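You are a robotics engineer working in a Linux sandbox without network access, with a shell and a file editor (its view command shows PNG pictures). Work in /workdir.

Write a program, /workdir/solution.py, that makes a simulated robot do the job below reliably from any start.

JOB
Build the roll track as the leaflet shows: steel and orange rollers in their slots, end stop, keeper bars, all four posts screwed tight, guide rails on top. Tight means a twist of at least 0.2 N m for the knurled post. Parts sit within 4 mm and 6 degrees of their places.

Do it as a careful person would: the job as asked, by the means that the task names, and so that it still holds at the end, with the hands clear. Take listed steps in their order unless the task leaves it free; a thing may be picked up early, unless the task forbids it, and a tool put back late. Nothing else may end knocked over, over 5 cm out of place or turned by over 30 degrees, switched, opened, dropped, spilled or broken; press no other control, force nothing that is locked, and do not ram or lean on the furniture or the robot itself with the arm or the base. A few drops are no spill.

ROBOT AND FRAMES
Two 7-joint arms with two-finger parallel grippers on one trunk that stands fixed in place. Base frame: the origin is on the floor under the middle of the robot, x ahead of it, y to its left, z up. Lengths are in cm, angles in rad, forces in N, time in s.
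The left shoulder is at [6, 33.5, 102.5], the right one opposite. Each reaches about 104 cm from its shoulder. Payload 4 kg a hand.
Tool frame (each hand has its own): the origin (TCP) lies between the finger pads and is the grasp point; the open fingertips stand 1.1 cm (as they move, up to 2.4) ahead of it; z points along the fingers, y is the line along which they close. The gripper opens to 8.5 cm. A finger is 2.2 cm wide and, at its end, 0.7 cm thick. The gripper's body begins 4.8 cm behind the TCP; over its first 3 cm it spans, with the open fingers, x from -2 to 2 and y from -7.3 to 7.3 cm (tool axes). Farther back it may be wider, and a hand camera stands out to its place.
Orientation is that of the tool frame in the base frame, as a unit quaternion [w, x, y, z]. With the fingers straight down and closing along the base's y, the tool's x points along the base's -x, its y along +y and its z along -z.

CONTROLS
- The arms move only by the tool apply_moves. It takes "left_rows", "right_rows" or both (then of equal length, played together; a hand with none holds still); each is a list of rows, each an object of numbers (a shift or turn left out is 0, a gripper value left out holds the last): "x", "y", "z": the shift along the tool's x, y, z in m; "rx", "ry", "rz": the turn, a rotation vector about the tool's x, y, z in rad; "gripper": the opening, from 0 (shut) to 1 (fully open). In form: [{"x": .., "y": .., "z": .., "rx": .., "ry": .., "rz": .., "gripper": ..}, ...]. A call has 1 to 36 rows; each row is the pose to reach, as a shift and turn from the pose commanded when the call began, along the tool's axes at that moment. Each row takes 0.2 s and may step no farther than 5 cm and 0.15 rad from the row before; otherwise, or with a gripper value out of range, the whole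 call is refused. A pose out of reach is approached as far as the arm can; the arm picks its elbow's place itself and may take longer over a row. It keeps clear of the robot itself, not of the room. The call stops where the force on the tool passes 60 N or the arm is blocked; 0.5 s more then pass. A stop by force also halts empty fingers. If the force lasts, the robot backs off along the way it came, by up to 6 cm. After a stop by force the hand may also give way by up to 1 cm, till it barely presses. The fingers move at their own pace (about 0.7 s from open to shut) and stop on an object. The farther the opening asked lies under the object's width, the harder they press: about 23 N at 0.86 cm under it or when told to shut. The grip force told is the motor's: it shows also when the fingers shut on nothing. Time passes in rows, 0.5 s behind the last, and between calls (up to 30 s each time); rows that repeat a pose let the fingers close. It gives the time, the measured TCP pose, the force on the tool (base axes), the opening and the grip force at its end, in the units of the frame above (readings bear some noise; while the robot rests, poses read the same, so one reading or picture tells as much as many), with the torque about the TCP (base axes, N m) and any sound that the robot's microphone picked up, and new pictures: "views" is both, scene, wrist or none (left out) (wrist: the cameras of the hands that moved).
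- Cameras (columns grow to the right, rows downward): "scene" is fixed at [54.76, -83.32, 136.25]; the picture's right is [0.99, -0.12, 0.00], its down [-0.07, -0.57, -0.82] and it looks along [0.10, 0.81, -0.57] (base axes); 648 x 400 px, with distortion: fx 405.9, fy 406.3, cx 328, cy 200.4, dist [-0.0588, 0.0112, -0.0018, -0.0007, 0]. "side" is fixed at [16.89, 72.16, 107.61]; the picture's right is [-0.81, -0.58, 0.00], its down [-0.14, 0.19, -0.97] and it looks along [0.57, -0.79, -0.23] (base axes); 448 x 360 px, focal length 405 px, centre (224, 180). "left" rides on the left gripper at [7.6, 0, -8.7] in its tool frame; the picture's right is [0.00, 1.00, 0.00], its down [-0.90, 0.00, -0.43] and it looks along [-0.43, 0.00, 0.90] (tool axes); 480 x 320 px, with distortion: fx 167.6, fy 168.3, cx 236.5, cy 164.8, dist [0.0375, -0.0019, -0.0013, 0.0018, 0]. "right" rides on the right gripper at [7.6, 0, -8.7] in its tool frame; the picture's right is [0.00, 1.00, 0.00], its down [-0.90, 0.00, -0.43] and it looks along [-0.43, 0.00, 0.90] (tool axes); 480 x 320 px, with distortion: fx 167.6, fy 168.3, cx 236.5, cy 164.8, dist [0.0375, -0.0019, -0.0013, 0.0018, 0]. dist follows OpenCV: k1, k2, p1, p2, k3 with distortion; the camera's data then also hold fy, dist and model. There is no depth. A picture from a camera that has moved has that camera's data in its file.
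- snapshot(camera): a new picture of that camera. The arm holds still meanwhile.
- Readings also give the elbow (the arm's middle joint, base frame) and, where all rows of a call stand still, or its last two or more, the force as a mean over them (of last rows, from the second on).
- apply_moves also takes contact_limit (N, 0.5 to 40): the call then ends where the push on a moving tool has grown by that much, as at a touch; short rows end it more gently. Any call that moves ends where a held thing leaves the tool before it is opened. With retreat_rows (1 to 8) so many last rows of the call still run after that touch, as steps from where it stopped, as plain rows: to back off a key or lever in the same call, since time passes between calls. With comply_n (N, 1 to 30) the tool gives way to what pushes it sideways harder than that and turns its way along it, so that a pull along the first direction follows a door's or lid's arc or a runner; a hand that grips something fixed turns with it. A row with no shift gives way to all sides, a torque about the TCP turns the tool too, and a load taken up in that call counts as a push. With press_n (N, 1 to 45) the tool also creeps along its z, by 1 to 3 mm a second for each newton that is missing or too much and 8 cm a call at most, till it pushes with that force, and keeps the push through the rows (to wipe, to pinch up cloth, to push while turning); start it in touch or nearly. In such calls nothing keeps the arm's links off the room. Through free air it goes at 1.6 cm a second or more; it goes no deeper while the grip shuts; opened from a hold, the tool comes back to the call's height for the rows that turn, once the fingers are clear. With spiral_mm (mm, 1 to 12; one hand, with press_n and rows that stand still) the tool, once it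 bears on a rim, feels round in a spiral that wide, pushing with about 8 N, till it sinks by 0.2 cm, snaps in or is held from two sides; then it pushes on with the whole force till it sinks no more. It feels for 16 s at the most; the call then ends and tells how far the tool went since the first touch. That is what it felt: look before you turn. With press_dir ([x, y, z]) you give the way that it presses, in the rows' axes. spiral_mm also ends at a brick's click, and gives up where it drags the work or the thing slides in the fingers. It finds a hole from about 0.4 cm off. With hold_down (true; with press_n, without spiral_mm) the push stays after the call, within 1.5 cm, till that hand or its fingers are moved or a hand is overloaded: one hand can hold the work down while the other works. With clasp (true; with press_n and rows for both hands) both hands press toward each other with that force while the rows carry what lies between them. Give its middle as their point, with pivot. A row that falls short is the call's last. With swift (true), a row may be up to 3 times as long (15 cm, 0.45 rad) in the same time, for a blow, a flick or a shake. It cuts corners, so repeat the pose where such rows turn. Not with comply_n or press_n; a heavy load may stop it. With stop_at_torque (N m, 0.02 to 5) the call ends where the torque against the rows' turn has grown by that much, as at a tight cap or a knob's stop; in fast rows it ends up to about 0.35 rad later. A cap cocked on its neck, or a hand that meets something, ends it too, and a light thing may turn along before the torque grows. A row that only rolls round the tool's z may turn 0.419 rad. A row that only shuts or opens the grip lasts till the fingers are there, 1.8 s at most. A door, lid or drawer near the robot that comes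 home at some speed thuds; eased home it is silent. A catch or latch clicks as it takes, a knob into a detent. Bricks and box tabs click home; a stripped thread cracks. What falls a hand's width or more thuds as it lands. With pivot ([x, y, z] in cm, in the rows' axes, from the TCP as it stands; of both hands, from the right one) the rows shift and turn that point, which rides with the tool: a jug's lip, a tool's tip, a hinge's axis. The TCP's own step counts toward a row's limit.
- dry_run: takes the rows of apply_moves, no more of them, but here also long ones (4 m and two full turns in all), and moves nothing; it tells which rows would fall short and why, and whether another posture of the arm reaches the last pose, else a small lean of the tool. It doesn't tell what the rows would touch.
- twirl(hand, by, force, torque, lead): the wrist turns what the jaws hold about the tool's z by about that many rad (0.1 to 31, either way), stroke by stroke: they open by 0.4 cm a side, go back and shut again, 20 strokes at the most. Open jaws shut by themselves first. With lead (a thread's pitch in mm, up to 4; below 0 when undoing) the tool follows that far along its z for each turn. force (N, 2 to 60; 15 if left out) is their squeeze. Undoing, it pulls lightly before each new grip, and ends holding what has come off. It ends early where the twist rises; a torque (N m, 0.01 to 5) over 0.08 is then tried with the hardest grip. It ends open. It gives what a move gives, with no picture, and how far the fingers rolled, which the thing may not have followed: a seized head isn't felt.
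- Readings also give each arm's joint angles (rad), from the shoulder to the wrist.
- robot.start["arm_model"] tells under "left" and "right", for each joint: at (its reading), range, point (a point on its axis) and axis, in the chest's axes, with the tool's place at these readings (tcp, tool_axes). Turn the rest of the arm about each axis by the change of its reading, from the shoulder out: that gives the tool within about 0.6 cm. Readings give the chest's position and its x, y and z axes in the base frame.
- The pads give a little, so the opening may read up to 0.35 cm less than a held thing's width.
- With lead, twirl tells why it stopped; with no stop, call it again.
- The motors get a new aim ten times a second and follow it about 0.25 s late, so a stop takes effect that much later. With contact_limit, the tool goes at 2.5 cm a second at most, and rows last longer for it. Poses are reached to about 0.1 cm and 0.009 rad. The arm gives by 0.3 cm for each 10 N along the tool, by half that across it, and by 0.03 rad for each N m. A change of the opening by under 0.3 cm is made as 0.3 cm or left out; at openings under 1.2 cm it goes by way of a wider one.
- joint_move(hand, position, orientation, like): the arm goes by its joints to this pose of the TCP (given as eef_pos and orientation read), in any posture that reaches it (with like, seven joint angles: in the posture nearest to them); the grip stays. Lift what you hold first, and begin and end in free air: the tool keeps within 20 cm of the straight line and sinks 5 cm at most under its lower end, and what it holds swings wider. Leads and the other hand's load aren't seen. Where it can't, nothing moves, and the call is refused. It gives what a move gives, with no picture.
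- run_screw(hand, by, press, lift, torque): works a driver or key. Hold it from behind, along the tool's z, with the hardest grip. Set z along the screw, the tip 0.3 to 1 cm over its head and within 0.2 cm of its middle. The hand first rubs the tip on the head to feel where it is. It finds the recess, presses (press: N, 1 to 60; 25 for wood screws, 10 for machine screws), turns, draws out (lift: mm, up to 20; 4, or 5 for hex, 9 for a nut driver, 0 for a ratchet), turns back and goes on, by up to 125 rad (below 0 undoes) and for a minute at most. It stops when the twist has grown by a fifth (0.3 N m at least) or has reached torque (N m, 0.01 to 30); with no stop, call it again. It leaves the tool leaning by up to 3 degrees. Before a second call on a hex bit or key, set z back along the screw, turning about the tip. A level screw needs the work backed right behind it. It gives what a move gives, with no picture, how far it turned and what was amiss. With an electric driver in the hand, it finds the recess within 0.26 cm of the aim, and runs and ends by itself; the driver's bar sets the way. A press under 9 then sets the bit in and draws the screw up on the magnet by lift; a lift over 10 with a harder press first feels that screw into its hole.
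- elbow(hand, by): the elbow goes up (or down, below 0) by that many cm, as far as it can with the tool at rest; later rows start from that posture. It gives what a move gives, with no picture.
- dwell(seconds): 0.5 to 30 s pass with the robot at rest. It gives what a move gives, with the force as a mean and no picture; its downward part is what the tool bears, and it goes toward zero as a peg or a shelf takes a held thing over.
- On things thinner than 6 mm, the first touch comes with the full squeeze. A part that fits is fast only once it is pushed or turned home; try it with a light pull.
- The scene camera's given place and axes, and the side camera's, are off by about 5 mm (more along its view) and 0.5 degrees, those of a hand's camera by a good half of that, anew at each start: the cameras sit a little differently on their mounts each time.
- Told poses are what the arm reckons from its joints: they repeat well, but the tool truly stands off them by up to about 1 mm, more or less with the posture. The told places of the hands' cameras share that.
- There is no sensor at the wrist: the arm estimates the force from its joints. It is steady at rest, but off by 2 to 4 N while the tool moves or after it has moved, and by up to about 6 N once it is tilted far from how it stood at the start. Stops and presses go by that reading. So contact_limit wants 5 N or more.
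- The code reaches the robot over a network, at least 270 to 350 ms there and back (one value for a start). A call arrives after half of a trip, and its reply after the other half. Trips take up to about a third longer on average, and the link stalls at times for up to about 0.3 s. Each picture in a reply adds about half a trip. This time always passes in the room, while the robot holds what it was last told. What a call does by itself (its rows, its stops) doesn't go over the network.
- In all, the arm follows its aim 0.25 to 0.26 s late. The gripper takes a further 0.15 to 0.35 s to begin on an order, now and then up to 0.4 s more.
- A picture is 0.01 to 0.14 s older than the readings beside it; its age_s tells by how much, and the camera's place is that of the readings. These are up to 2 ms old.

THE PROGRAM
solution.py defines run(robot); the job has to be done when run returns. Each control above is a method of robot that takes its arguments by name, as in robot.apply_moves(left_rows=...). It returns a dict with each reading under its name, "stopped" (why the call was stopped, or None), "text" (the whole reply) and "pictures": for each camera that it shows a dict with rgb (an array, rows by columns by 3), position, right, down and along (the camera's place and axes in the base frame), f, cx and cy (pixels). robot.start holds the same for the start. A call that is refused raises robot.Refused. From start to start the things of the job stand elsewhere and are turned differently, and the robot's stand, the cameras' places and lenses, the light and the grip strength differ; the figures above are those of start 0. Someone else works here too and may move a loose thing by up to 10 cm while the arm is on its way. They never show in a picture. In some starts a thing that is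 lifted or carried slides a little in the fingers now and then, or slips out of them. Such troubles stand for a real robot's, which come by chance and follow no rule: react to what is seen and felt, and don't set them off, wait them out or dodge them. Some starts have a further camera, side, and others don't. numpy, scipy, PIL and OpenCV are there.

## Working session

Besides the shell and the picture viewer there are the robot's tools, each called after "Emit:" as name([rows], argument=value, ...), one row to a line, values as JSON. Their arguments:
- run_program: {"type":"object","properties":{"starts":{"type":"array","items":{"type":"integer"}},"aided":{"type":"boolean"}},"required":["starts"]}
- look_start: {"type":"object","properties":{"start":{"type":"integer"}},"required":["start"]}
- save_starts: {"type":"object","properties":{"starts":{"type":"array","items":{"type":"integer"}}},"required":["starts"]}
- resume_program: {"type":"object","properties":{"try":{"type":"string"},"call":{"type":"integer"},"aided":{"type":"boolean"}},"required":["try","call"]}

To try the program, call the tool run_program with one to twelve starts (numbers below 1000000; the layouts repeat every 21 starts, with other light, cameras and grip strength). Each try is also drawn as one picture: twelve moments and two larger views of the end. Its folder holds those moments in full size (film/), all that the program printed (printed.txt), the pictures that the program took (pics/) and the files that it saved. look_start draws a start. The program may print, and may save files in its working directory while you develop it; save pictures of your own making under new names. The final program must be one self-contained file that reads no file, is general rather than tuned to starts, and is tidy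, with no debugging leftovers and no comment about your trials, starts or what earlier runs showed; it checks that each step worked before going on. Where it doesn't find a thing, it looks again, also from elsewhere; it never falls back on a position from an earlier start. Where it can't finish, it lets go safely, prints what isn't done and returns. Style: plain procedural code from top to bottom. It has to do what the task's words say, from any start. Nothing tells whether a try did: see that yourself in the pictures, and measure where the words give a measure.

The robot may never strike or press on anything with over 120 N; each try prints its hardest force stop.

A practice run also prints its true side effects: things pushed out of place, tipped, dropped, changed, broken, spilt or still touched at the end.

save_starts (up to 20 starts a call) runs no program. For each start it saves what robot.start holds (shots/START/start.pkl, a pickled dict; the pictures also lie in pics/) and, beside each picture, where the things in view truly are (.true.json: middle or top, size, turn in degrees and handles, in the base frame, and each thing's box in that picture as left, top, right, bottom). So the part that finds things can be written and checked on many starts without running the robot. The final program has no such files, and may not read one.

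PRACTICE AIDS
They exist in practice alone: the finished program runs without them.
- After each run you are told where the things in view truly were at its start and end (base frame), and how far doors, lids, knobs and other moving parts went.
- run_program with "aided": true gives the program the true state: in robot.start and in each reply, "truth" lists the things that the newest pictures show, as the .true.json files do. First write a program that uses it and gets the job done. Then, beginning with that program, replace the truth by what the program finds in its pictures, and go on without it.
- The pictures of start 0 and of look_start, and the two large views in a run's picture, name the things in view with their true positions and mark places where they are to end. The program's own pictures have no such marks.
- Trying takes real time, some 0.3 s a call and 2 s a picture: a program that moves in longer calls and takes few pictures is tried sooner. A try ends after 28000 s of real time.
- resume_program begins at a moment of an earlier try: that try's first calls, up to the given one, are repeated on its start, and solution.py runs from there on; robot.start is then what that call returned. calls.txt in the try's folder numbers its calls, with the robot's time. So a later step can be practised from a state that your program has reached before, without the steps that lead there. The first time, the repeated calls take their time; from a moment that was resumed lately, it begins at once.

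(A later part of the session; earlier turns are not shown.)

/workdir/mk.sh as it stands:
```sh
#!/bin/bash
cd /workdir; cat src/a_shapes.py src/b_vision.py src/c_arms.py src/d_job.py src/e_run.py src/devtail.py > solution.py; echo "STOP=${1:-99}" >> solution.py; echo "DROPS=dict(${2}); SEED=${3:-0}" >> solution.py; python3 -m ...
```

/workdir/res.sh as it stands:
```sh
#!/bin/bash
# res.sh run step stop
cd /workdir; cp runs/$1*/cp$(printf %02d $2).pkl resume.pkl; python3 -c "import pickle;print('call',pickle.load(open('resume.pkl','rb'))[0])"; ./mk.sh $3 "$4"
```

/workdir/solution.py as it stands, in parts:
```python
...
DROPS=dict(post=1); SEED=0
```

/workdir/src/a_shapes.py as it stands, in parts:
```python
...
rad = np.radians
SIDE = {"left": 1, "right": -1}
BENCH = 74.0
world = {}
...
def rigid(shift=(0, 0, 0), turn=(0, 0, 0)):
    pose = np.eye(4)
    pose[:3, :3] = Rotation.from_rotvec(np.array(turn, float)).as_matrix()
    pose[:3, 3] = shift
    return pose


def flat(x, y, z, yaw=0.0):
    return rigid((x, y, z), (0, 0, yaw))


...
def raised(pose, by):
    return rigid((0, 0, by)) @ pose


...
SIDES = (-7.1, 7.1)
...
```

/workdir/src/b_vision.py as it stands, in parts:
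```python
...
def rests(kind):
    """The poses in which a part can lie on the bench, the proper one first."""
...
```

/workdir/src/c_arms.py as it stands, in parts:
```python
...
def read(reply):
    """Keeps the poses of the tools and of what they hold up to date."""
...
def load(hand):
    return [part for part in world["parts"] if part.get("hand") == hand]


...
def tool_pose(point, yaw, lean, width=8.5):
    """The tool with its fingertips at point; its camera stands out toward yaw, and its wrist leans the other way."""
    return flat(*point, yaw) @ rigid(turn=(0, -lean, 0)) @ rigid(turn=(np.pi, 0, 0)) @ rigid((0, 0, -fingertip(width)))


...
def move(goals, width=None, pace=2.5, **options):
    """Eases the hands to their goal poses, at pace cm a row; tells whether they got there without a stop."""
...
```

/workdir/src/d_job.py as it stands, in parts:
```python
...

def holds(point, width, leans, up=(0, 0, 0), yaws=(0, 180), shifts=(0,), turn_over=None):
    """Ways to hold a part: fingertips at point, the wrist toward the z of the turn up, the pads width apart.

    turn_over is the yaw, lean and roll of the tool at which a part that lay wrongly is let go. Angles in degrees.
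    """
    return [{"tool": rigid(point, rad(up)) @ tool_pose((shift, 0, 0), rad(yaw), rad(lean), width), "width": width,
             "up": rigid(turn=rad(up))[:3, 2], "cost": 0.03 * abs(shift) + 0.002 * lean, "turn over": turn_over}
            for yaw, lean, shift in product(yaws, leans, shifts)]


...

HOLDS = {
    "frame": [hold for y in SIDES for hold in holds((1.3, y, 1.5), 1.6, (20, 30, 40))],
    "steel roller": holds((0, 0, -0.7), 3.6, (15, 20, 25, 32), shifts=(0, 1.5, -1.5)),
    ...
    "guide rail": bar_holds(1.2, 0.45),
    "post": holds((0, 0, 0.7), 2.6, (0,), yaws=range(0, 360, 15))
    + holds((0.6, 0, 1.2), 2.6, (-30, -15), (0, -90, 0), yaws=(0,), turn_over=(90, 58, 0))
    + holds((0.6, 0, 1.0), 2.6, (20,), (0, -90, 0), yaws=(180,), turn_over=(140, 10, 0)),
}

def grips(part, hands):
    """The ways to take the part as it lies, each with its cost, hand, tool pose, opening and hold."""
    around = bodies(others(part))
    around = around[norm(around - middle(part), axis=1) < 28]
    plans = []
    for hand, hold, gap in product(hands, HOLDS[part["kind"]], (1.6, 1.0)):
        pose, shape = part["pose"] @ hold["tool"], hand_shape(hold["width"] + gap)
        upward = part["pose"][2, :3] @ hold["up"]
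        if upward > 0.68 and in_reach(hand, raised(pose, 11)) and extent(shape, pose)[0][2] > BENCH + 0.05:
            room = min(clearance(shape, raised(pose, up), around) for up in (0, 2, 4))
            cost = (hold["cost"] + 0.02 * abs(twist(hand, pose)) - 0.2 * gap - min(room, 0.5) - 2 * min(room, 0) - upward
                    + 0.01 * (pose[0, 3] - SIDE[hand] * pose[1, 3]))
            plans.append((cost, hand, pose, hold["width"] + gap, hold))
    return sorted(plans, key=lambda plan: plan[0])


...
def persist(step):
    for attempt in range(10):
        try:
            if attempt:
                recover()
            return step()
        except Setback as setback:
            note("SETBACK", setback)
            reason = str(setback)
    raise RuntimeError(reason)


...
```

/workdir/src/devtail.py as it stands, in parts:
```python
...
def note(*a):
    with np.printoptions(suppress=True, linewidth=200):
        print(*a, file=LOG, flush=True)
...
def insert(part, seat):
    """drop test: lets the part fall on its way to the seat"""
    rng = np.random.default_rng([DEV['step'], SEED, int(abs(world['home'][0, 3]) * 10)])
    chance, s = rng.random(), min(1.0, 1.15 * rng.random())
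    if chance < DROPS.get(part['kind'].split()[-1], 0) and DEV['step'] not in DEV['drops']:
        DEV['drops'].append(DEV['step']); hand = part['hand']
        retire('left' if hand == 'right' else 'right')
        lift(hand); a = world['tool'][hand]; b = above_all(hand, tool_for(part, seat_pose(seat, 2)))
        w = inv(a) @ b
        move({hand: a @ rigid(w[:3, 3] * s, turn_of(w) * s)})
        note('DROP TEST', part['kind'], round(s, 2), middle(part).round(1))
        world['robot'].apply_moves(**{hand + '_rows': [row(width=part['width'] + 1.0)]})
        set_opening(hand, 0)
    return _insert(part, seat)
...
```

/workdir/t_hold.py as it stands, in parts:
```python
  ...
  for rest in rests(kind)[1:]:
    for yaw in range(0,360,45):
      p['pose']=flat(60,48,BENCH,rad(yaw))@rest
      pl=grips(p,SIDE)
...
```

View /workdir/pics/a.png

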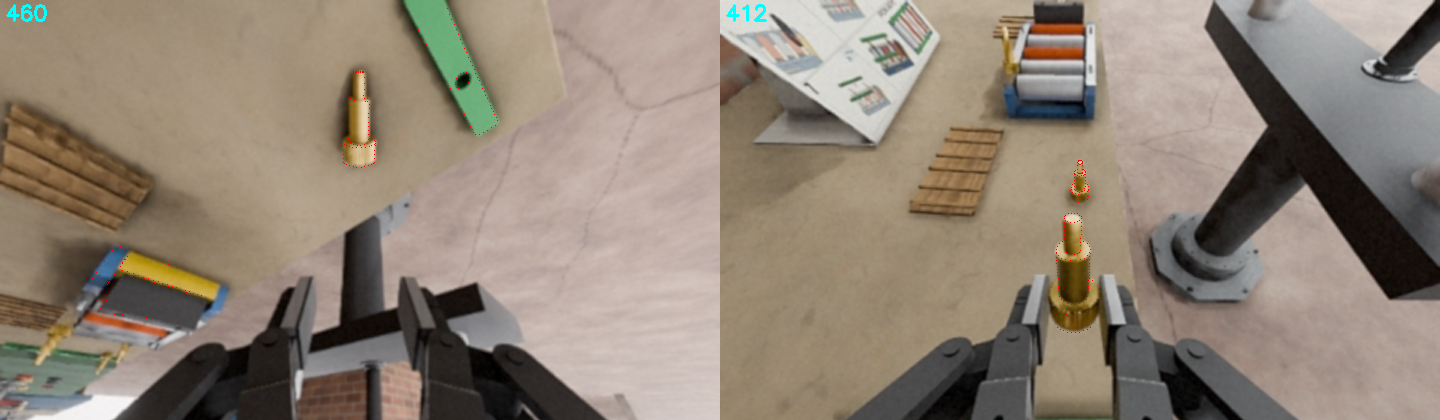

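```bash
cd /workdir && python3 - <<'E'
def sub(f,a,b):
    s=open(f).read(); assert s.count(a)==1,(f,a,s.count(a)); open(f,'w').write(s.replace(a,b))
d='src/d_job.py'
sub(d,'''    + holds((0.6, 0, 1.0), 2.6, (20,), (0, -90, 0), yaws=(180,), turn_over=(140, 10, 0)),''',
'''    + [hold for lean in (-15, 5, 25)
       for hold in holds((0.6, 0, 1.0), 2.6, (lean,), (0, -90, 0), yaws=(180,), turn_over=(-55, lean + 5, 0))],''')
sub(d,'for attempt in range(10):','for attempt in range(15):')
E
cat > t_cov.py <<'E'
from ov import *
import ov,time
ov.note=lambda *a:None
world.update(pickle.load(open('/tmp/w_014_start30.pkl','rb')))
p=[q for q in world['parts'] if q['kind']=='post'][0]
for q in world['parts']: q['lost']=q is not p
for x in (54,60,66,72,78,84):
    print(x,end=': ')
    for y in (0,15,30,45,58):
        s=''
        for yaw in range(0,360,30):
            p['pose']=flat(x,y,BENCH,rad(yaw))@rests('post')[1]
            pl=grips(p,SIDE)
            s+='.' if not pl else ('S' if pl[0][4]['turn over'][0]==90 else 'r')
        print(s,end='  ')
    print()
E
python3 t_cov.py; python3 t_hold.py | grep post
```

```text
54: .SSrrrrrrrSS  SSSrrrrrSSSS  SSSrrrrrSSSS  SSSrrrrrSSSS  SSrrrrrrSSSS  
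60: ..SrrrrrrrSr  .SSrrrrrSSS.  SSSrrrrrSSSS  SSrrrrrrSSSS  ..rrrrrrSSSS  
66: ..rrrSrrrrrr  ..SrrrrrSS..  ..rrrrrrSSS.  ..rrrrrrSSS.  ..rrrrrrSSS.  
72: ...rrSrrrr..  ..rrrrrrS...  ..rrrrrrSS..  ..rrrrrrSS..  ..rrrrrSSS..  
78: ....rSrrr...  ....rrrSS...  ....rrrSS...  ....rrrSS...  .....rrSS...  
84: ....rrrrr...  ....rrrS....  ....rrrSS...  .....rrSS...  .....rrSS...  
steel lr; steel lr; steel lr; orang lr; orang lr; end s lr; keepe lr; keepe lr; post l; post r; post lr; post lr; guide lr; guide lr; 
post 0 left -1.68 (90, 58, 0) park 58.0 55.0 up [-0.29  0.    0.96] low 0.0 twist -45
post 45 left -1.68 (90, 58, 0) park 58.0 55.0 up [-0.29  0.    0.96] low 0.0 twist -45
post 90 left -1.71 (-55, -10, 0) park 58.0 56.0 up [-1.    0.   -0.09] low 0.0 twist 100
post 135 left -1.72 (-55, -10, 0) park 58.0 56.0 up [-1.    0.   -0.09] low -0.0 twist 100
post 180 left -1.71 (-55, -10, 0) park 58.0 56.0 up [-1.    0.   -0.09] low 0.0 twist 100
post 225 left -1.71 (90, 58, 0) park 58.0 55.0 up [-0.03  0.    1.  ] low 0.0 twist -45
post 270 left -1.68 (90, 58, 0) park 58.0 55.0 up [-0.29 -0.    0.96] low 0.0 twist -45
post 315 left -1.69 (90, 58, 0) park 58.0 55.0 up [-0.29  0.    0.96] low 0.0 twist -45
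```

```bash
cd /workdir && python3 - <<'E'
def sub(f,a,b):
    s=open(f).read(); assert s.count(a)==1,(f,a,s.count(a)); open(f,'w').write(s.replace(a,b))
d='src/d_job.py'
s=open(d).read()
a=s.index('    "post": holds((0, 0, 0.7)'); b=s.index('}\n',a)
s=s[:a]+'    "post": post_holds(),\n'+s[b:]
s=s.replace('''HOLDS = {
''','''def post_holds():
    """By the knurl. A toppled post is stood up where the wrist can lean over its tip, else it is first turned round."""
    ways = holds((0, 0, 0.7), 2.6, (0,), yaws=range(0, 360, 15))
    for yaw, leans, turn_over in ((0, (-30, -15), (90, 58, 0)), (0, (10,), (125, 5, 0)), (0, (30,), (125, 25, 0)),
                                  (180, (-10,), (-55, -5, 0)), (180, (20,), (-55, 25, 0))):
        ways += holds((0.6, 0, 1.1), 2.6, leans, (0, -90, 0), yaws=(yaw,), turn_over=turn_over)
    return ways


HOLDS = {
''')
open(d,'w').write(s)
E
python3 t_cov.py; sed -i 's/for yaw in range(0,360,45)/for yaw in range(0,360,30)/; s/flat(60,48/flat(66,48/' t_hold.py; python3 t_hold.py | grep -v 'keeper bar\|guide rail'
```

```text
54: rSSrrSrrrrSS  SSSrrrrSSSSS  SSSrrrrSSSSS  SSSrrrrSSSSS  SSSrrrrSSSSS  
60: rrSrrSrrrrSr  rSSrrrrSSSSr  SSSrrrrSSSSS  SSSrrrrSSSSS  rrrrrrrSSSSS  
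66: rrSrrSrrrrSr  rrSrrrrSSSrr  rrSrrrrSSSSr  rrrrrrrSSSSr  rrrrrrrSSSSr  
72: rrrrrSrSrrrr  rrrrrrrSSrrr  rrrrrrrSSSrr  rrrrrrrSSSrr  rrr.rrrSSSrr  
78: rr..rSrrr..r  rr..rrrSS.rr  rrr.rrrSS.rr  rrr.rrrSS.rr  rrr..rrSS..r  
84: .....rrr....  r...rrrS...r  rr..rrrSS..r  rr...rrSS...  .....rrSS...  
steel lr; steel lr; steel lr; orang lr; orang lr; end s lr; keepe lr; keepe lr; post l; post r; post lr; post lr; guide lr; guide lr; 
post 0 left -1.58 (125, 5, 0) park 58.0 56.0 up [-1.    0.   -0.09] low 0.0 twist -80
post 30 left -1.58 (125, 5, 0) park 58.0 56.0 up [-1.   -0.   -0.09] low 0.0 twist -80
post 60 left -1.62 (-55, -5, 0) park 58.0 56.0 up [-1.    0.   -0.09] low 0.0 twist 100
post 90 left -1.64 (-55, -5, 0) park 58.0 56.0 up [-1.    0.   -0.09] low 0.0 twist 100
post 120 left -1.65 (-55, -5, 0) park 58.0 56.0 up [-1.    0.   -0.09] low 0.0 twist 100
post 150 left -1.65 (-55, -5, 0) park 58.0 56.0 up [-1.    0.   -0.09] low 0.0 twist 100
post 180 left -1.64 (-55, -5, 0) park 58.0 56.0 up [-1.    0.   -0.09] low 0.0 twist 100
post 210 left -1.62 (-55, -5, 0) park 58.0 56.0 up [-1.    0.   -0.09] low 0.0 twist 100
post 240 left -1.6 (-55, -5, 0) park 58.0 56.0 up [-1.    0.   -0.09] low 0.0 twist 100
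post 270 left -1.62 (90, 58, 0) park 58.0 55.0 up [-0.29 -0.    0.96] low 0.0 twist -45
post 300 left -1.62 (90, 58, 0) park 58.0 55.0 up [-0.29 -0.    0.96] low 0.0 twist -45
post 330 left -1.59 (125, 5, 0) park 58.0 56.0 up [-1.    0.   -0.09] low 0.0 twist -80
end stop 0 NONE
end stop 30 NONE
end stop 60 left -1.62 (90, 70, 0) park 60.0 50.0 up [-1.  0. -0.] low 0.0 twist -45
end stop 90 left -1.63 (90, 70, 0) park 60.0 50.0 up [-1.  0. -0.] low 0.0 twist -45
end stop 120 left -1.66 (90, 70, 0) park 60.0 50.0 up [-1.  0. -0.] low 0.0 twist -45
end stop 150 NONE
end stop 180 NONE
end stop 210 left -1.68 (90, 70, 0) park 60.0 50.0 up [ 1.  0. -0.] low 0.0 twist -45
end stop 240 left -1.69 (90, 70, 0) park 60.0 50.0 up [1. 0. 0.] low 0.0 twist -45
end stop 270 left -1.68 (90, 70, 0) park 60.0 50.0 up [1. 0. 0.] low 0.0 twist -45
end stop 300 left -1.67 (90, 70, 0) park 60.0 50.0 up [ 1.  0. -0.] low 0.0 twist -45
end stop 330 left -1.66 (90, 70, 0) park 60.0 50.0 up [ 1.  0. -0.] low 0.0 twist -45
end stop 0 NONE
end stop 30 NONE
end stop 60 left -1.66 (90, 70, 0) park 58.0 51.0 up [-0.  0. -1.] low 0.0 twist -45
end stop 90 left -1.68 (90, 70, 0) park 58.0 51.0 up [-0.  0. -1.] low 0.0 twist -45
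end stop 120 left -1.7 (90, 70, 0) park 58.0 51.0 up [-0.  0. -1.] low 0.0 twist -45
end stop 150 left -1.7 (90, 70, 0) park 58.0 51.0 up [-0.  0. -1.] low 0.0 twist -45
end stop 180 NONE
end stop 210 left -1.66 (90, 70, 0) park 58.0 51.0 up [0. 0. 1.] low 0.0 twist -45
end stop 240 left -1.64 (90, 70, 0) park 58.0 51.0 up [ 0. -0.  1.] low 0.0 twist -45
end stop 270 left -1.63 (90, 70, 0) park 58.0 51.0 up [ 0. -0.  1.] low 0.0 twist -45
end stop 300 left -1.63 (90, 70, 0) park 58.0 51.0 up [ 0. -0.  1.] low 0.0 twist -45
end stop 330 NONE
```

```bash
cd /workdir && grep -l '(90, 70, 0)' runs/*/log.txt; grep -l '(0, 5, 50)' runs/*/log.txt; grep -h 'find end stop' runs/01[67]*/log.txt | cut -c1-120; grep -h -c SETBACK runs/01[5-8]*/log.txt | tr '\n' ' '; grep -h 'left the tool' -B3 runs/01[5-8]*/log.txt | grep -c 'TEXT'
```

```text
runs/015_start30/log.txt
find end stop 4 2.36 [ 70.56 -39.83  76.5 ] [-0. -0.  1.] 10
find end stop 4 2.35 [ 70.43 -41.    76.51] [0. 0. 1.] 146
find end stop 84 2.29 [ 62.46 -20.76  76.5 ] [ 0. -0.  1.] 35
find end stop 4 2.45 [ 71.99 -40.33  76.5 ] [-0. -0.  1.] 2
find end stop 156 1.89 [67.28 11.68 79.55] [ 0.01 -0.01  1.  ] 56
find end stop 4 2.35 [ 70.57 -39.82  76.5 ] [-0. -0.  1.] 10
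find end stop 84 2.11 [ 66.79 -29.18  76.51] [-0. -0.  1.] 4
find end stop 4 2.54 [ 67.61 -37.66  76.51] [ 0. -0.  1.] 12
find end stop 84 1.89 [ 63.09 -20.25  76.52] [0. 0. 1.] 2
find end stop 4 2.43 [ 71.99 -40.34  76.49] [-0.  0.  1.] 2
find end stop 84 2.27 [ 72.13 -40.2   76.51] [0. 0. 1.] 174
11 1 1 1 3 8 10 12 4 6 14
```

```bash
cd /workdir && python3 - <<'E'
d='src/d_job.py'
s=open(d).read()
a=s.index('def holds('); b=s.index('def grips(')
s=s[:a]+'''def holds(point, width, leans, up=(0, 0, 0), yaws=(0, 180), shifts=(0,), turn_over=None, cost=0.0):
    """Ways to hold a part: fingertips at point, the wrist toward the z of the turn up, the pads width apart.

    turn_over is the yaw, lean and roll of the tool at which a part that lay wrongly is let go. Angles in degrees.
    """
    return [{"tool": rigid(point, rad(up)) @ tool_pose((shift, 0, 0), rad(yaw), rad(lean), width), "width": width,
             "up": rigid(turn=rad(up))[:3, 2], "cost": cost + 0.03 * abs(shift) + 0.002 * lean, "turn over": turn_over}
            for yaw, lean, shift in product(yaws, leans, shifts)]


def bar_holds(height, tips):
    """By the sides. A bar that lies on its side is tipped back."""
    shifts = (0, 2, -2, 4, -4, 6, -6)
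    ways = holds((0, 0, tips), 1.6, (10,), shifts=shifts)
    for side in (1, -1):
        ways += holds((0, 0.15 * side, height / 2), height, (5,), (-90 * side, 0, 0), shifts=shifts,
                      turn_over=(0, 5, 50))
    return ways


def stop_holds():
    """From above. A toppled end stop is turned by quarters, and first brought nearer where the wrist needs that."""
    ways = holds((0, 0, 3.0), 2.2, (15, 25, 35, 45))
    for side, (lean, to, cost) in product((1, -1), ((-20, 70, 0.0), (20, 20, 0.4))):
        ways += holds((0, -0.2 * side, 2.5), 5.0, (lean,), (-90 * side, 0, 0), turn_over=(90, to, 0), cost=cost)
        ways += holds((side, 0, 2.5), 2.2, (lean,), (0, 90 * side, 0), turn_over=(90, to, 0), cost=cost)
    return ways


def post_holds():
    """By the knurl. A toppled post is stood up where the wrist can lean over its tip, else it is first turned round."""
    ways = holds((0, 0, 0.7), 2.6, (0,), yaws=range(0, 360, 15))
    lying = {"point": (0.6, 0, 1.1), "width": 2.6, "up": (0, -90, 0)}
    ways += holds(**lying, leans=(-30, -15), yaws=(0,), turn_over=(90, 58, 0))
    for yaw, lean, to in ((0, 10, (125, 5)), (0, 30, (125, 25)), (180, -10, (-55, -5)), (180, 20, (-55, 25))):
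        ways += holds(**lying, leans=(lean,), yaws=(yaw,), turn_over=to + (0,), cost=0.4)
    return ways


HOLDS = {
    "frame": [hold for y in SIDES for hold in holds((1.3, y, 1.5), 1.6, (20, 30, 40))],
    "steel roller": holds((0, 0, -0.7), 3.6, (15, 20, 25, 32), shifts=(0, 1.5, -1.5)),
    "orange roller": holds((0, 0, -0.7), 3.6, (15, 20, 25, 32), shifts=(0, 1.5, -1.5)),
    "end stop": stop_holds(),
    "keeper bar": bar_holds(0.9, 0.4),
    "guide rail": bar_holds(1.2, 0.45),
    "post": post_holds(),
}


'''+s[b:]
open(d,'w').write(s)
t=open('src/devtail.py').read()
t=t.replace('''        note('DROP TEST\'''','''        if DROPS.get('tilt') and 'roller' not in part['kind']:
            move({hand: raised(world['tool'][hand], 3) @ rigid(turn=(0.9 * SIDE[hand] * -1, 0, 0))})
        note('DROP TEST\'''')
open('src/devtail.py','w').write(t)
E
python3 t_hold.py | grep -v 'keeper bar\|guide rail' | cut -c1-100; ./res.sh 017_start33 9 13 "post=1"
```

```text
steel lr; steel lr; steel lr; orang lr; orang lr; end s lr; keepe lr; keepe lr; post l; post r; post
post 0 left -1.18 (125, 5, 0) park 58.0 56.0 up [-1.    0.   -0.09] low 0.0 twist -80
post 30 left -1.18 (125, 5, 0) park 58.0 56.0 up [-1.   -0.   -0.09] low 0.0 twist -80
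post 60 left -1.22 (-55, -5, 0) park 58.0 56.0 up [-1.    0.   -0.09] low 0.0 twist 100
post 90 left -1.24 (-55, -5, 0) park 58.0 56.0 up [-1.    0.   -0.09] low 0.0 twist 100
post 120 left -1.25 (-55, -5, 0) park 58.0 56.0 up [-1.    0.   -0.09] low 0.0 twist 100
post 150 left -1.25 (-55, -5, 0) park 58.0 56.0 up [-1.    0.   -0.09] low 0.0 twist 100
post 180 left -1.24 (-55, -5, 0) park 58.0 56.0 up [-1.    0.   -0.09] low 0.0 twist 100
post 210 left -1.61 (90, 58, 0) park 58.0 55.0 up [-0.29 -0.    0.96] low 0.0 twist -45
post 240 left -1.27 (90, 58, 0) park 58.0 55.0 up [-0.29 -0.    0.96] low 0.0 twist -45
post 270 left -1.62 (90, 58, 0) park 58.0 55.0 up [-0.29 -0.    0.96] low 0.0 twist -45
post 300 left -1.62 (90, 58, 0) park 58.0 55.0 up [-0.29 -0.    0.96] low 0.0 twist -45
post 330 left -1.19 (125, 5, 0) park 58.0 56.0 up [-1.    0.   -0.09] low 0.0 twist -80
end stop 0 left -1.17 (90, 20, 0) park 60.0 54.0 up [0. 1. 0.] low 0.0 twist -45
end stop 30 left -1.14 (90, 20, 0) park 60.0 54.0 up [0. 1. 0.] low 0.0 twist -45
end stop 60 left -1.62 (90, 70, 0) park 60.0 50.0 up [-1.  0. -0.] low 0.0 twist -45
end stop 90 left -1.63 (90, 70, 0) park 60.0 50.0 up [-1.  0. -0.] low 0.0 twist -45
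end stop 120 left -1.66 (90, 70, 0) park 60.0 50.0 up [-1.  0. -0.] low 0.0 twist -45
end stop 150 left -1.21 (90, 20, 0) park 60.0 54.0 up [-0.  1.  0.] low 0.0 twist -45
end stop 180 left -1.22 (90, 20, 0) park 60.0 54.0 up [-0.  1.  0.] low 0.0 twist -45
end stop 210 left -1.68 (90, 70, 0) park 60.0 50.0 up [ 1.  0. -0.] low 0.0 twist -45
end stop 240 left -1.69 (90, 70, 0) park 60.0 50.0 up [1. 0. 0.] low 0.0 twist -45
end stop 270 left -1.68 (90, 70, 0) park 60.0 50.0 up [1. 0. 0.] low 0.0 twist -45
end stop 300 left -1.67 (90, 70, 0) park 60.0 50.0 up [ 1.  0. -0.] low 0.0 twist -45
end stop 330 left -1.66 (90, 70, 0) park 60.0 50.0 up [ 1.  0. -0.] low 0.0 twist -45
end stop 0 left -1.17 (90, 20, 0) park 58.0 57.0 up [-1. -0.  0.] low 0.0 twist -45
end stop 30 left -1.17 (90, 20, 0) park 58.0 57.0 up [-1.  0.  0.] low 0.0 twist -45
end stop 60 left -1.66 (90, 70, 0) park 58.0 51.0 up [-0.  0. -1.] low 0.0 twist -45
end stop 90 left -1.68 (90, 70, 0) park 58.0 51.0 up [-0.  0. -1.] low 0.0 twist -45
end stop 120 left -1.7 (90, 70, 0) park 58.0 51.0 up [-0.  0. -1.] low 0.0 twist -45
end stop 150 left -1.7 (90, 70, 0) park 58.0 51.0 up [-0.  0. -1.] low 0.0 twist -45
end stop 180 left -1.22 (90, 20, 0) park 58.0 57.0 up [-1.  0.  0.] low 0.0 twist -45
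end stop 210 left -1.66 (90, 70, 0) park 58.0 51.0 up [0. 0. 1.] low 0.0 twist -45
end stop 240 left -1.64 (90, 70, 0) park 58.0 51.0 up [ 0. -0.  1.] low 0.0 twist -45
end stop 270 left -1.63 (90, 70, 0) park 58.0 51.0 up [ 0. -0.  1.] low 0.0 twist -45
end stop 300 left -1.63 (90, 70, 0) park 58.0 51.0 up [ 0. -0.  1.] low 0.0 twist -45
end stop 330 left -1.17 (90, 20, 0) park 58.0 57.0 up [-1. -0.  0.] low 0.0 twist -45
call 332
```

Emit:
resume_program(try="017_start33", call=332)

```text
start 33: the program ran to its end; ended at 2041 s after 200 calls; force stops 0; side effects: none; picture: runs/019_start33/film.png
truly, at the start (base frame, cm): track frame middle [78.9, -0.9, 77.3], turned -90.0 degrees; steel roller middle [75.4, 19.6, 76.4], turned -94.0 degrees; steel roller middle [74.0, -30.9, 76.4], turned -94.0 degrees; rubber brake roller middle [76.4, 33.6, 76.4], turned -94.0 degrees; steel roller middle [74.4, -23.9, 76.4], turned -94.0 degrees; rubber brake roller middle [75.9, 26.6, 76.4], turned -94.0 degrees; end stop middle [67.6, -37.6, 76.5], turned -78.0 degrees; keeper bar middle [61.2, 13.9, 74.4], turned -95.0 degrees; guide rail middle [56.3, 14.5, 74.6], turned -90.0 degrees; keeper bar middle [60.4, -13.4, 74.4], turned -93.0 degrees; guide rail middle [53.9, -13.1, 74.6], turned -88.0 degrees; knurled post middle [57.4, 32.8, 77.0], turned -75.0 degrees; knurled post middle [57.1, -33.4, 77.0], turned -94.0 degrees; knurled post middle [62.6, 36.0, 77.0], turned -107.0 degrees; knurled post middle [61.6, -31.3, 77.0], turned -91.0 degrees; short roller rack middle [74.2, -27.2, 74.5], turned -94.0 degrees
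truly, at the end (base frame, cm): track frame middle [62.1, -1.5, 77.3], turned -92.0 degrees; steel roller middle [62.4, 10.7, 78.0], turned -92.0 degrees; steel roller middle [62.0, -5.5, 78.0], turned -92.0 degrees; rubber brake roller middle [61.8, -10.9, 78.0], turned -92.0 degrees; steel roller middle [62.3, 5.3, 78.0], turned -92.0 degrees; rubber brake roller middle [62.2, -0.1, 78.0], turned -91.0 degrees; end stop middle [61.7, -15.4, 79.5], turned -92.0 degrees; keeper bar middle [55.0, 0.1, 78.9], turned -92.0 degrees; guide rail middle [66.0, 60.9, 74.6], turned 0.0 degrees; keeper bar middle [69.2, -0.4, 78.9], turned -92.0 degrees; guide rail middle [66.0, -60.0, 74.6], turned 180.0 degrees; knurled post middle [55.2, 8.2, 82.4], turned -128.0 degrees; knurled post middle [69.0, -8.4, 82.4], turned -43.0 degrees; knurled post middle [69.4, 7.8, 82.4], turned 172.0 degrees; knurled post middle [54.8, -8.0, 82.4], turned -68.0 degrees; short roller rack middle [74.2, -27.5, 74.5], turned -94.0 degrees
```

```bash
cd /workdir && ./mk.sh 99 "stop=1,bar=.5,post=.25,rail=.5,tilt=1" 3
```

```text
(no output)
```

Emit:
run_program(starts=[12,13])

```text
start 12: the program ran to its end; ended at 1015 s after 390 calls; force stops 0; side effects: none; picture: runs/020_start12/film.png
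truly, at the start (base frame, cm): track frame middle [78.9, -0.9, 77.3], turned -90.0 degrees; steel roller middle [75.4, 19.6, 76.4], turned -94.0 degrees; steel roller middle [74.0, -30.9, 76.4], turned -94.0 degrees; rubber brake roller middle [76.4, 33.6, 76.4], turned -94.0 degrees; steel roller middle [74.4, -23.9, 76.4], turned -94.0 degrees; rubber brake roller middle [75.9, 26.6, 76.4], turned -94.0 degrees; end stop middle [67.6, -37.6, 76.5], turned -78.0 degrees; keeper bar middle [61.2, 13.9, 74.4], turned -95.0 degrees; guide rail middle [56.3, 14.5, 74.6], turned -90.0 degrees; keeper bar middle [60.4, -13.4, 74.4], turned -93.0 degrees; guide rail middle [53.9, -13.1, 74.6], turned -88.0 degrees; knurled post middle [57.4, 32.8, 77.0], turned -75.0 degrees; knurled post middle [57.1, -33.4, 77.0], turned -94.0 degrees; knurled post middle [62.6, 36.0, 77.0], turned -107.0 degrees; knurled post middle [61.6, -31.3, 77.0], turned -91.0 degrees; long roller rack middle [75.9, 26.7, 74.5], turned -94.0 degrees
truly, at the end (base frame, cm): track frame middle [61.9, -1.3, 77.3], turned -91.0 degrees; steel roller middle [62.2, 10.9, 78.0], turned -91.0 degrees; steel roller middle [61.8, -5.3, 78.0], turned -91.0 degrees; rubber brake roller middle [62.0, 0.1, 78.0], turned -91.0 degrees; steel roller middle [62.1, 5.5, 78.0], turned -91.0 degrees; rubber brake roller middle [61.7, -10.7, 78.0], turned -91.0 degrees; end stop middle [59.9, -50.0, 79.5], turned -90.0 degrees; keeper bar middle [66.0, 51.2, 74.4], turned 0.0 degrees; guide rail middle [66.0, 61.1, 74.6], turned 0.0 degrees; keeper bar middle [66.1, -54.9, 74.4], turned 180.0 degrees; guide rail middle [66.0, -61.0, 74.6], turned 180.0 degrees; knurled post middle [57.4, 32.8, 77.0], turned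 -75.0 degrees; knurled post middle [57.1, -33.4, 77.0], turned -94.0 degrees; knurled post middle [62.6, 36.0, 77.0], turned -107.0 degrees; knurled post middle [61.6, -31.3, 77.0], turned -91.0 degrees; short roller rack middle [74.2, -27.4, 74.5], turned -94.0 degrees
Stopped: the fingers missed the end stop. Not done: end stop, keeper bar, keeper bar, post, post, post, post, guide rail, guide rail.

start 13: the program ran to its end; ended at 1096 s after 425 calls; force stops 0; side effects: none; picture: runs/020_start13/film.png
truly, at the start (base frame, cm): track frame middle [75.7, 0.7, 77.3], turned -96.0 degrees; steel roller middle [77.2, 26.7, 76.4], turned -92.0 degrees; steel roller middle [75.8, -28.5, 76.4], turned -97.0 degrees; rubber brake roller middle [77.7, 40.7, 76.4], turned -92.0 degrees; steel roller middle [76.7, -21.6, 76.4], turned -97.0 degrees; rubber brake roller middle [77.5, 33.7, 76.4], turned -92.0 degrees; end stop middle [68.3, -39.9, 76.5], turned -103.0 degrees; keeper bar middle [59.9, 12.9, 74.4], turned -90.0 degrees; guide rail middle [54.6, 13.6, 74.6], turned -88.0 degrees; keeper bar middle [63.1, -14.0, 74.4], turned -89.0 degrees; guide rail middle [57.1, -14.2, 74.6], turned -101.0 degrees; knurled post middle [64.7, 22.1, 77.0], turned -91.0 degrees; knurled post middle [58.5, -37.7, 77.0], turned -99.0 degrees; knurled post middle [65.9, 34.6, 77.0], turned -96.0 degrees; knurled post middle [60.2, -32.7, 77.0], turned -101.0 degrees; short roller rack middle [76.3, -24.9, 74.5], turned -97.0 degrees
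truly, at the end (base frame, cm): track frame middle [62.0, 0.2, 77.3], turned -91.0 degrees; steel roller middle [62.3, 12.4, 78.0], turned -91.0 degrees; steel roller middle [61.9, -3.8, 78.0], turned -91.0 degrees; rubber brake roller middle [62.1, 1.6, 78.0], turned -91.0 degrees; steel roller middle [62.2, 7.0, 78.0], turned -91.0 degrees; rubber brake roller middle [61.7, -9.3, 78.0], turned -91.0 degrees; end stop middle [59.8, -50.5, 79.5], turned 85.0 degrees; keeper bar middle [66.1, 50.9, 74.4], turned 0.0 degrees; guide rail middle [66.0, 61.0, 74.6], turned 0.0 degrees; keeper bar middle [66.0, -55.0, 74.4], turned -180.0 degrees; guide rail middle [66.0, -60.9, 74.6], turned 180.0 degrees; knurled post middle [64.7, 22.1, 77.0], turned -91.0 degrees; knurled post middle [58.5, -37.7, 77.0], turned -99.0 degrees; knurled post middle [65.9, 34.6, 77.0], turned -96.0 degrees; knurled post middle [56.0, -28.2, 75.0], turned -150.0 degrees; long roller rack middle [77.5, 33.8, 74.5], turned -92.0 degrees
Stopped: the fingers missed the end stop. Not done: end stop, keeper bar, keeper bar, post, post, post, post, guide rail, guide rail.
```

```bash
cd /workdir; awk '/== step 6/{f=1} f' runs/020_start12/log.txt | cut -c1-170 | grep -v 'track \(steel\|orange\|keeper\|guide\|post\|frame\)' | grep -v "views.*w8\." | head -90
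```

```text
== step 6 install_next ['end stop'] after call 198
plan end stop right -1.49 3.8000000000000003 [ 66.87 -37.89  79.31] 12 None
 #199 485s apply_moves  l n23 [48.04, 42.18, 98.97] F[1.0, 0.7, -1.0] w0.00 J0.2,1.3 
 #200 488s apply_moves  r n10 [66.88, -37.92, 85.39] F[0.2, -0.1, -0.8] w3.80 J-0.0,0.4 
 #201 489s apply_moves {'views': 'wrist'} r n1 [66.85, -37.92, 85.4] F[-0.1, 0.0, -0.9] w3.80 J-0.0,0.4 
track end stop 0.91 [0.01 0.06 0.  ] 0.01
plan end stop right -1.49 3.8000000000000003 [ 66.88 -37.82  79.31] 12 None
 #202 490s apply_moves  r n2 [66.86, -37.83, 85.39] F[0.0, 0.2, -1.0] w3.80 J-0.0,0.4 
 #203 494s apply_moves {'contact_limit': 8} r n13 [66.92, -37.78, 79.3] F[-0.9, 0.7, -0.4] w3.80 J-0.0,0.4 
 #204 495s apply_moves  r n1 [66.91, -37.78, 79.34] F[-1.4, 0.9, -0.4] w2.20 J-0.0,0.4 
 #205 496s apply_moves {'views': 'wrist'} r n1 [66.91, -37.78, 79.34] F[-0.9, 0.6, -0.5] w2.20 J-0.0,0.4 
track end stop 0.87 [-0.02 -0.04  0.01] 0.13
holes end stop 32 0.75 0.75 0.0
 #206 498s apply_moves {'contact_limit': 15} r n3 [66.88, -37.78, 80.38] F[0.4, 0.8, -0.9] w2.20 J-0.0,0.4 
 #207 500s apply_moves  r n6 [66.87, -37.78, 88.12] F[0.4, 0.3, -2.4] w2.20 J-0.0,0.4 
 #208 503s apply_moves  r n9 [61.8, -18.31, 88.06] F[-0.2, -0.6, -3.0] w2.20 J0.2,-0.2 
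 #209 505s apply_moves  r n10 [61.85, -18.36, 91.14] F[-0.8, -0.2, -1.9] w2.20 J-0.6,0.7 
DROP TEST end stop 0.86 [ 62.1 -16.2  89.3]
 #210 507s apply_moves  r n1 [61.82, -18.37, 91.12] F[-1.3, -0.5, -1.0] w3.24 J-0.6,0.7 
 #211 508s apply_moves  r n1 [61.82, -18.37, 91.11] F[-1.3, -0.6, -1.1] w0.00 J-0.6,0.7 
SETBACK the end stop slipped out of the fingers
 #212 512s apply_moves  r n10 [53.76, -4.11, 94.97] F[0.1, -0.3, -0.1] w8.52 J0.4,-0.6 
 #214 515s apply_moves  r n8 [45.74, -22.2, 94.96] F[-0.1, 1.3, -1.2] w8.52 J0.4,-0.4 
 #216 521s apply_moves  r n17 [60.1, -30.53, 94.96] F[0.6, -0.6, 0.7] w8.52 J-0.2,1.7 
find end stop 84 1.82 [ 60.28 -20.72  76.97] [ 0.32  0.95 -0.04] 83
track end stop 0.88 [-0. -0. -0.] -0.01
plan end stop right -1.4 6.6 [ 60.36 -20.61  78.83] 84 (90, 70, 0)
 #218 544s apply_moves  r n6 [60.35, -20.61, 85.25] F[-1.1, -0.1, 0.2] w6.64 J-0.1,1.2 
 #219 545s apply_moves {'views': 'wrist'} r n1 [60.36, -20.61, 85.27] F[-0.9, 0.3, 0.4] w6.64 J-0.1,1.2 
track end stop 0.72 [ 0.09  0.01 -0.  ] -0.13
plan end stop right -1.4 6.6 [ 60.44 -20.61  78.83] 84 (90, 70, 0)
 #220 547s apply_moves  r n2 [60.35, -20.61, 85.26] F[-0.8, 0.4, 0.4] w6.64 J-0.1,1.2 
 #221 551s apply_moves {'contact_limit': 8} r n13 [60.44, -20.6, 78.79] F[-1.2, -0.6, 1.2] w6.64 J-0.1,1.2 
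 #222 553s apply_moves  r n1 [60.44, -20.6, 78.83] F[-1.5, -0.5, 1.2] w5.01 J-0.1,1.2 
 #223 554s apply_moves {'views': 'wrist'} r n1 [60.44, -20.6, 78.83] F[-1.6, -0.5, 1.4] w5.01 J-0.1,1.2 
track end stop 0.64 [ 0.07  0.03 -0.  ] -0.21
 #224 556s apply_moves {'contact_limit': 15} r n3 [60.44, -20.57, 79.84] F[-1.7, -0.8, -1.0] w5.01 J-0.1,1.2 
 #225 559s apply_moves  r n6 [60.45, -20.59, 87.6] F[-0.2, 0.1, -0.8] w5.01 J-0.0,1.2 
 #226 562s apply_moves  r n14 [59.96, -51.81, 88.95] F[-1.4, 0.4, -3.1] w5.01 J-0.5,2.0 
 #227 564s apply_moves {'views': 'wrist'} r n1 [59.97, -51.77, 88.92] F[-1.4, 0.4, -3.0] w5.01 J-0.5,2.0 
grip end stop 0.65 0.92 [-0.04 -0.    0.03] loose 0.79 [-0.06 -0.01  0.06] -0.4
 #228 569s apply_moves {'contact_limit': 6} r n18 [59.94, -51.8, 80.3] F[-2.2, -0.7, 1.3] w5.01 J-0.5,2.1 
 #229 570s apply_moves  r n1 [59.93, -51.78, 80.19] F[-1.9, -0.7, 0.2] w6.04 J-0.5,2.1 
 #230 571s apply_moves  r n5 [59.91, -52.02, 80.32] F[-2.0, -0.5, -1.1] w6.04 J-0.7,2.1  right hand out of reach, approached as far as the arm can
 #231 574s apply_moves  r n7 [59.91, -52.1, 90.08] F[-0.8, -1.3, -0.9] w6.08 J-0.7,2.0 
SETBACK the end stop does not yet lie as it should
 #232 578s apply_moves  r n19 [51.59, -31.98, 94.95] F[-0.3, 1.3, -0.4] w8.52 J0.2,0.1 
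 #234 582s apply_moves  r n8 [43.65, -49.98, 94.9] F[0.4, 0.1, -0.2] w8.52 J0.2,0.9 
 #236 588s apply_moves  r n17 [57.91, -58.36, 94.87] F[0.3, -1.0, 0.1] w8.52 J-0.1,2.1 
find end stop 84 2.24 [ 59.84 -49.93  79.61] [ 1.   -0.01  0.01] -132
track end stop 0.93 [-0.   -0.    0.01] 0.01
plan end stop right -1.74 3.8000000000000003 [ 60.63 -49.98  82.86] -1 (90, 70, 0)
 #238 600s apply_moves  r n18 [60.63, -49.97, 90.01] F[0.4, -1.3, 0.6] w3.80 J0.4,0.4 
 #239 602s apply_moves {'views': 'wrist'} r n1 [60.64, -49.97, 90.0] F[0.4, -1.1, 0.5] w3.80 J0.4,0.4 
track end stop 0.41 [-0.11 -0.01  0.  ] -0.26
plan end stop right -1.74 3.8000000000000003 [ 60.63 -49.98  82.86] -1 (90, 70, 0)
 #240 603s apply_moves  r n2 [60.65, -49.96, 89.99] F[0.5, -0.7, 0.2] w3.80 J0.4,0.4 
 #241 607s apply_moves {'contact_limit': 8} r n15 [60.63, -50.04, 82.8] F[0.0, -1.3, -0.4] w3.80 J0.3,0.4 
 #242 609s apply_moves  r n1 [60.64, -49.99, 82.81] F[0.5, -0.6, 0.0] w2.20 J0.3,0.4 
 #243 610s apply_moves {'views': 'wrist'} r n1 [60.64, -50.0, 82.81] F[0.5, -0.8, 0.1] w2.20 J0.3,0.4 
along 0.28 0.4 [-0.33  0.09  8.4 ]
track end stop 0.4 [-0.21 -0.93  8.4 ] 10.77
holes end stop 32 0.09 0.09 1.5
 #244 612s apply_moves  r n1 [60.64, -50.0, 82.81] F[0.4, -0.8, -0.1] w3.83 J0.3,0.4 
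SETBACK the fingers missed the end stop
 #245 613s apply_moves  r n2 [60.61, -49.96, 85.52] F[-0.8, -1.3, -0.7] w3.83 J0.4,0.4 
 #246 615s apply_moves  r n9 [51.57, -31.98, 94.86] F[0.3, -0.2, -0.6] w8.52 J0.4,0.1 
 #248 619s apply_moves  r n8 [43.52, -50.06, 94.91] F[0.1, 0.3, 0.1] w8.52 J0.4,0.9 
 #250 625s apply_moves  r n17 [57.91, -58.25, 94.96] F[0.2, -0.6, 0.2] w8.52 J0.1,2.2 
find end stop 84 2.28 [ 59.89 -49.94  79.61] [ 1.   -0.01  0.01] -131
track end stop 0.95 [-0. -0. -0.] 0.02
plan end stop right -1.74 3.8000000000000003 [ 60.67 -49.98  82.85] 0 (90, 70, 0)
 #252 637s apply_moves  r n18 [60.68, -49.93, 89.95] F[-0.2, -1.1, 0.5] w3.80 J0.5,0.4 
 #253 638s apply_moves {'views': 'wrist'} r n1 [60.67, -49.93, 89.99] F[-0.1, -0.9, 0.4] w3.80 J0.5,0.4 
track end stop 0.35 [-0.17  0.02  0.  ] -1.09
plan end stop right -1.74 3.8000000000000003 [ 60.67 -49.98  82.85] 0 (90, 70, 0)
 #254 640s apply_moves  r n2 [60.63, -50.01, 89.91] F[0.2, -0.2, -0.2] w3.80 J0.5,0.4 
 #255 644s apply_moves {'contact_limit': 8} r n15 [60.69, -49.95, 82.89] F[0.1, -1.2, 0.8] w3.80 J0.5,0.4 
 #256 645s apply_moves  r n1 [60.69, -49.95, 82.89] F[0.2, -1.3, 0.8] w2.20 J0.5,0.4 
 #257 646s apply_moves {'views': 'wrist'} r n1 [60.69, -49.95, 82.89] F[0.3, -1.3, 0.8] w2.20 J0.5,0.4 
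track end stop 0.38 [0.02 0.53 0.  ] -7.14
holes end stop 32 0.11 0.11 0.0
 #258 648s apply_moves  r n1 [60.69, -49.95, 82.89] F[0.2, -1.2, 0.6] w3.83 J0.5,0.4 
SETBACK the fingers missed the end stop
 #259 649s apply_moves  r n2 [60.66, -49.92, 85.42] F[-0.9, -0.7, -0.2] w3.83 J0.5,0.4 
 #260 652s apply_moves  r n9 [51.55, -32.0, 94.99] F[-0.8, 0.4, -1.2] w8.52 J0.6,0.3 
 #262 656s apply_moves  r n8 [43.6, -50.04, 94.95] F[-0.4, 1.3, -0.9] w8.52 J0.6,1.0 
 #264 661s apply_moves  r n17 [57.93, -58.19, 94.93] F[-0.9, -0.9, 0.9] w8.52 J0.3,2.3 
find end stop 84 2.15 [ 59.87 -49.9   79.61] [ 1.   -0.01  0.01] -131
track end stop 0.93 [-0.01  0.    0.  ] -0.0
```

```bash
cd /workdir && awk '/== step 6/{f=1} f' runs/020_start13/log.txt | cut -c1-170 | grep  'plan\|SETBACK\|DROP\|find\|grip' | head -30
```

```text
plan end stop right -1.49 3.8000000000000003 [ 67.68 -39.91  79.3 ] -13 None
plan end stop right -1.49 3.8000000000000003 [ 67.64 -39.85  79.3 ] -13 None
DROP TEST end stop 0.04 [ 68.3 -36.7  89.3]
SETBACK the end stop slipped out of the fingers
find end stop 84 1.53 [ 65.87 -28.08  75.47] [0.04 1.   0.03] 33
find post 56 1.86 [ 56.03 -28.26  75.12] [-0.98  0.11 -0.18] -91
plan end stop right -1.47 6.6 [ 66.37 -27.69  77.22] 32 (90, 70, 0)
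plan end stop right -1.47 6.6 [ 66.09 -27.92  77.22] 32 (90, 70, 0)
grip end stop 0.74 0.93 [-0.02  0.03  0.03] loose 0.76 [-0.02  0.03  0.05] -0.0
SETBACK the end stop does not yet lie as it should
find end stop 84 2.31 [ 59.93 -50.02  79.54] [1. 0. 0.] 137
plan end stop right -1.74 3.8000000000000003 [ 60.74 -50.02  82.78] -1 (90, 70, 0)
plan end stop right -1.74 3.8000000000000003 [ 60.74 -50.02  82.78] -1 (90, 70, 0)
SETBACK the fingers missed the end stop
find end stop 84 2.27 [ 59.9  -50.15  79.54] [1. 0. 0.] 137
plan end stop right -1.74 3.8000000000000003 [ 60.71 -50.15  82.78] -1 (90, 70, 0)
SETBACK the end stop is not where it was
find end stop 84 2.28 [ 59.9  -50.15  79.54] [1. 0. 0.] 136
plan end stop right -1.74 3.8000000000000003 [ 60.71 -50.15  82.78] -1 (90, 70, 0)
plan end stop right -1.74 3.8000000000000003 [ 60.71 -50.15  82.78] -1 (90, 70, 0)
SETBACK the fingers missed the end stop
find end stop 84 2.25 [ 59.91 -50.15  79.55] [1. 0. 0.] 136
plan end stop right -1.74 3.8000000000000003 [ 60.71 -50.16  82.79] -1 (90, 70, 0)
plan end stop right -1.74 3.8000000000000003 [ 60.71 -50.16  82.79] -1 (90, 70, 0)
SETBACK the fingers missed the end stop
find end stop 84 2.23 [ 59.87 -50.27  79.55] [1. 0. 0.] 135
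plan end stop right -1.74 3.8000000000000003 [ 60.67 -50.29  82.79] -2 (90, 70, 0)
plan end stop right -1.74 3.8000000000000003 [ 60.67 -50.29  82.79] -2 (90, 70, 0)
SETBACK the fingers missed the end stop
find end stop 84 2.02 [ 59.82 -50.29  79.61] [-1. -0. -0.] -177
```

```bash
cd /workdir && python3 ov.py 020_start12 239 243 227 236
```

```text
Traceback (most recent call last):
  File "/workdir/ov.py", line 28, in <module>
    v=loadv(sys.argv[1],int(a.rstrip('rn')))
  File "/workdir/ov.py", line 8, in loadv
    world.clear();world.update(pickle.load(open(f,'rb')))
                                           ~~~~^^^^^^^^
FileNotFoundError: [Errno 2] No such file or directory: '/workdir/runs/020_start12/w0236.pkl'
```

View /workdir/pics/a.png

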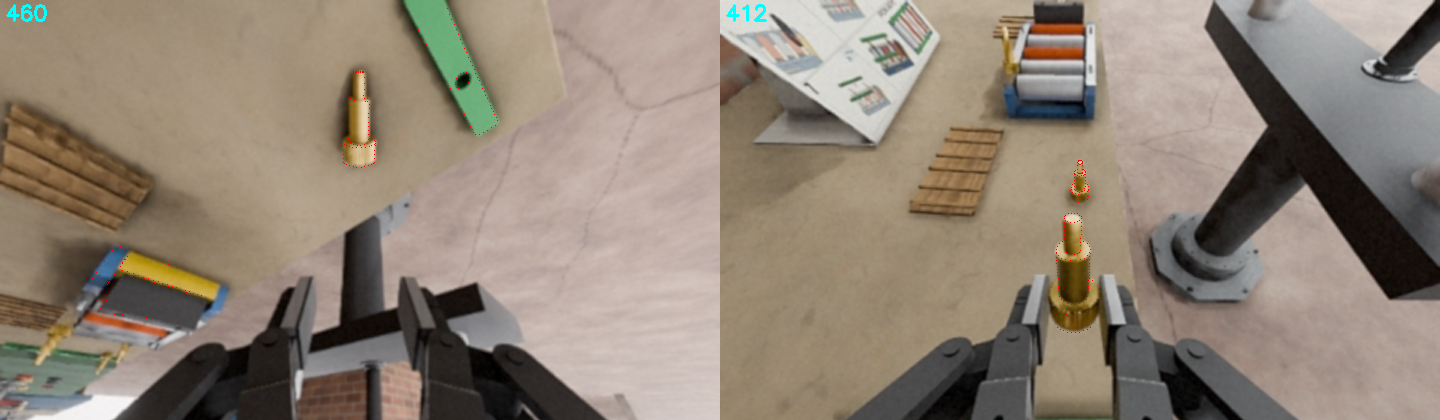

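```bash
cd /workdir && python3 ov.py 020_start12 239 243 227 237
```

```text
(no output)
```

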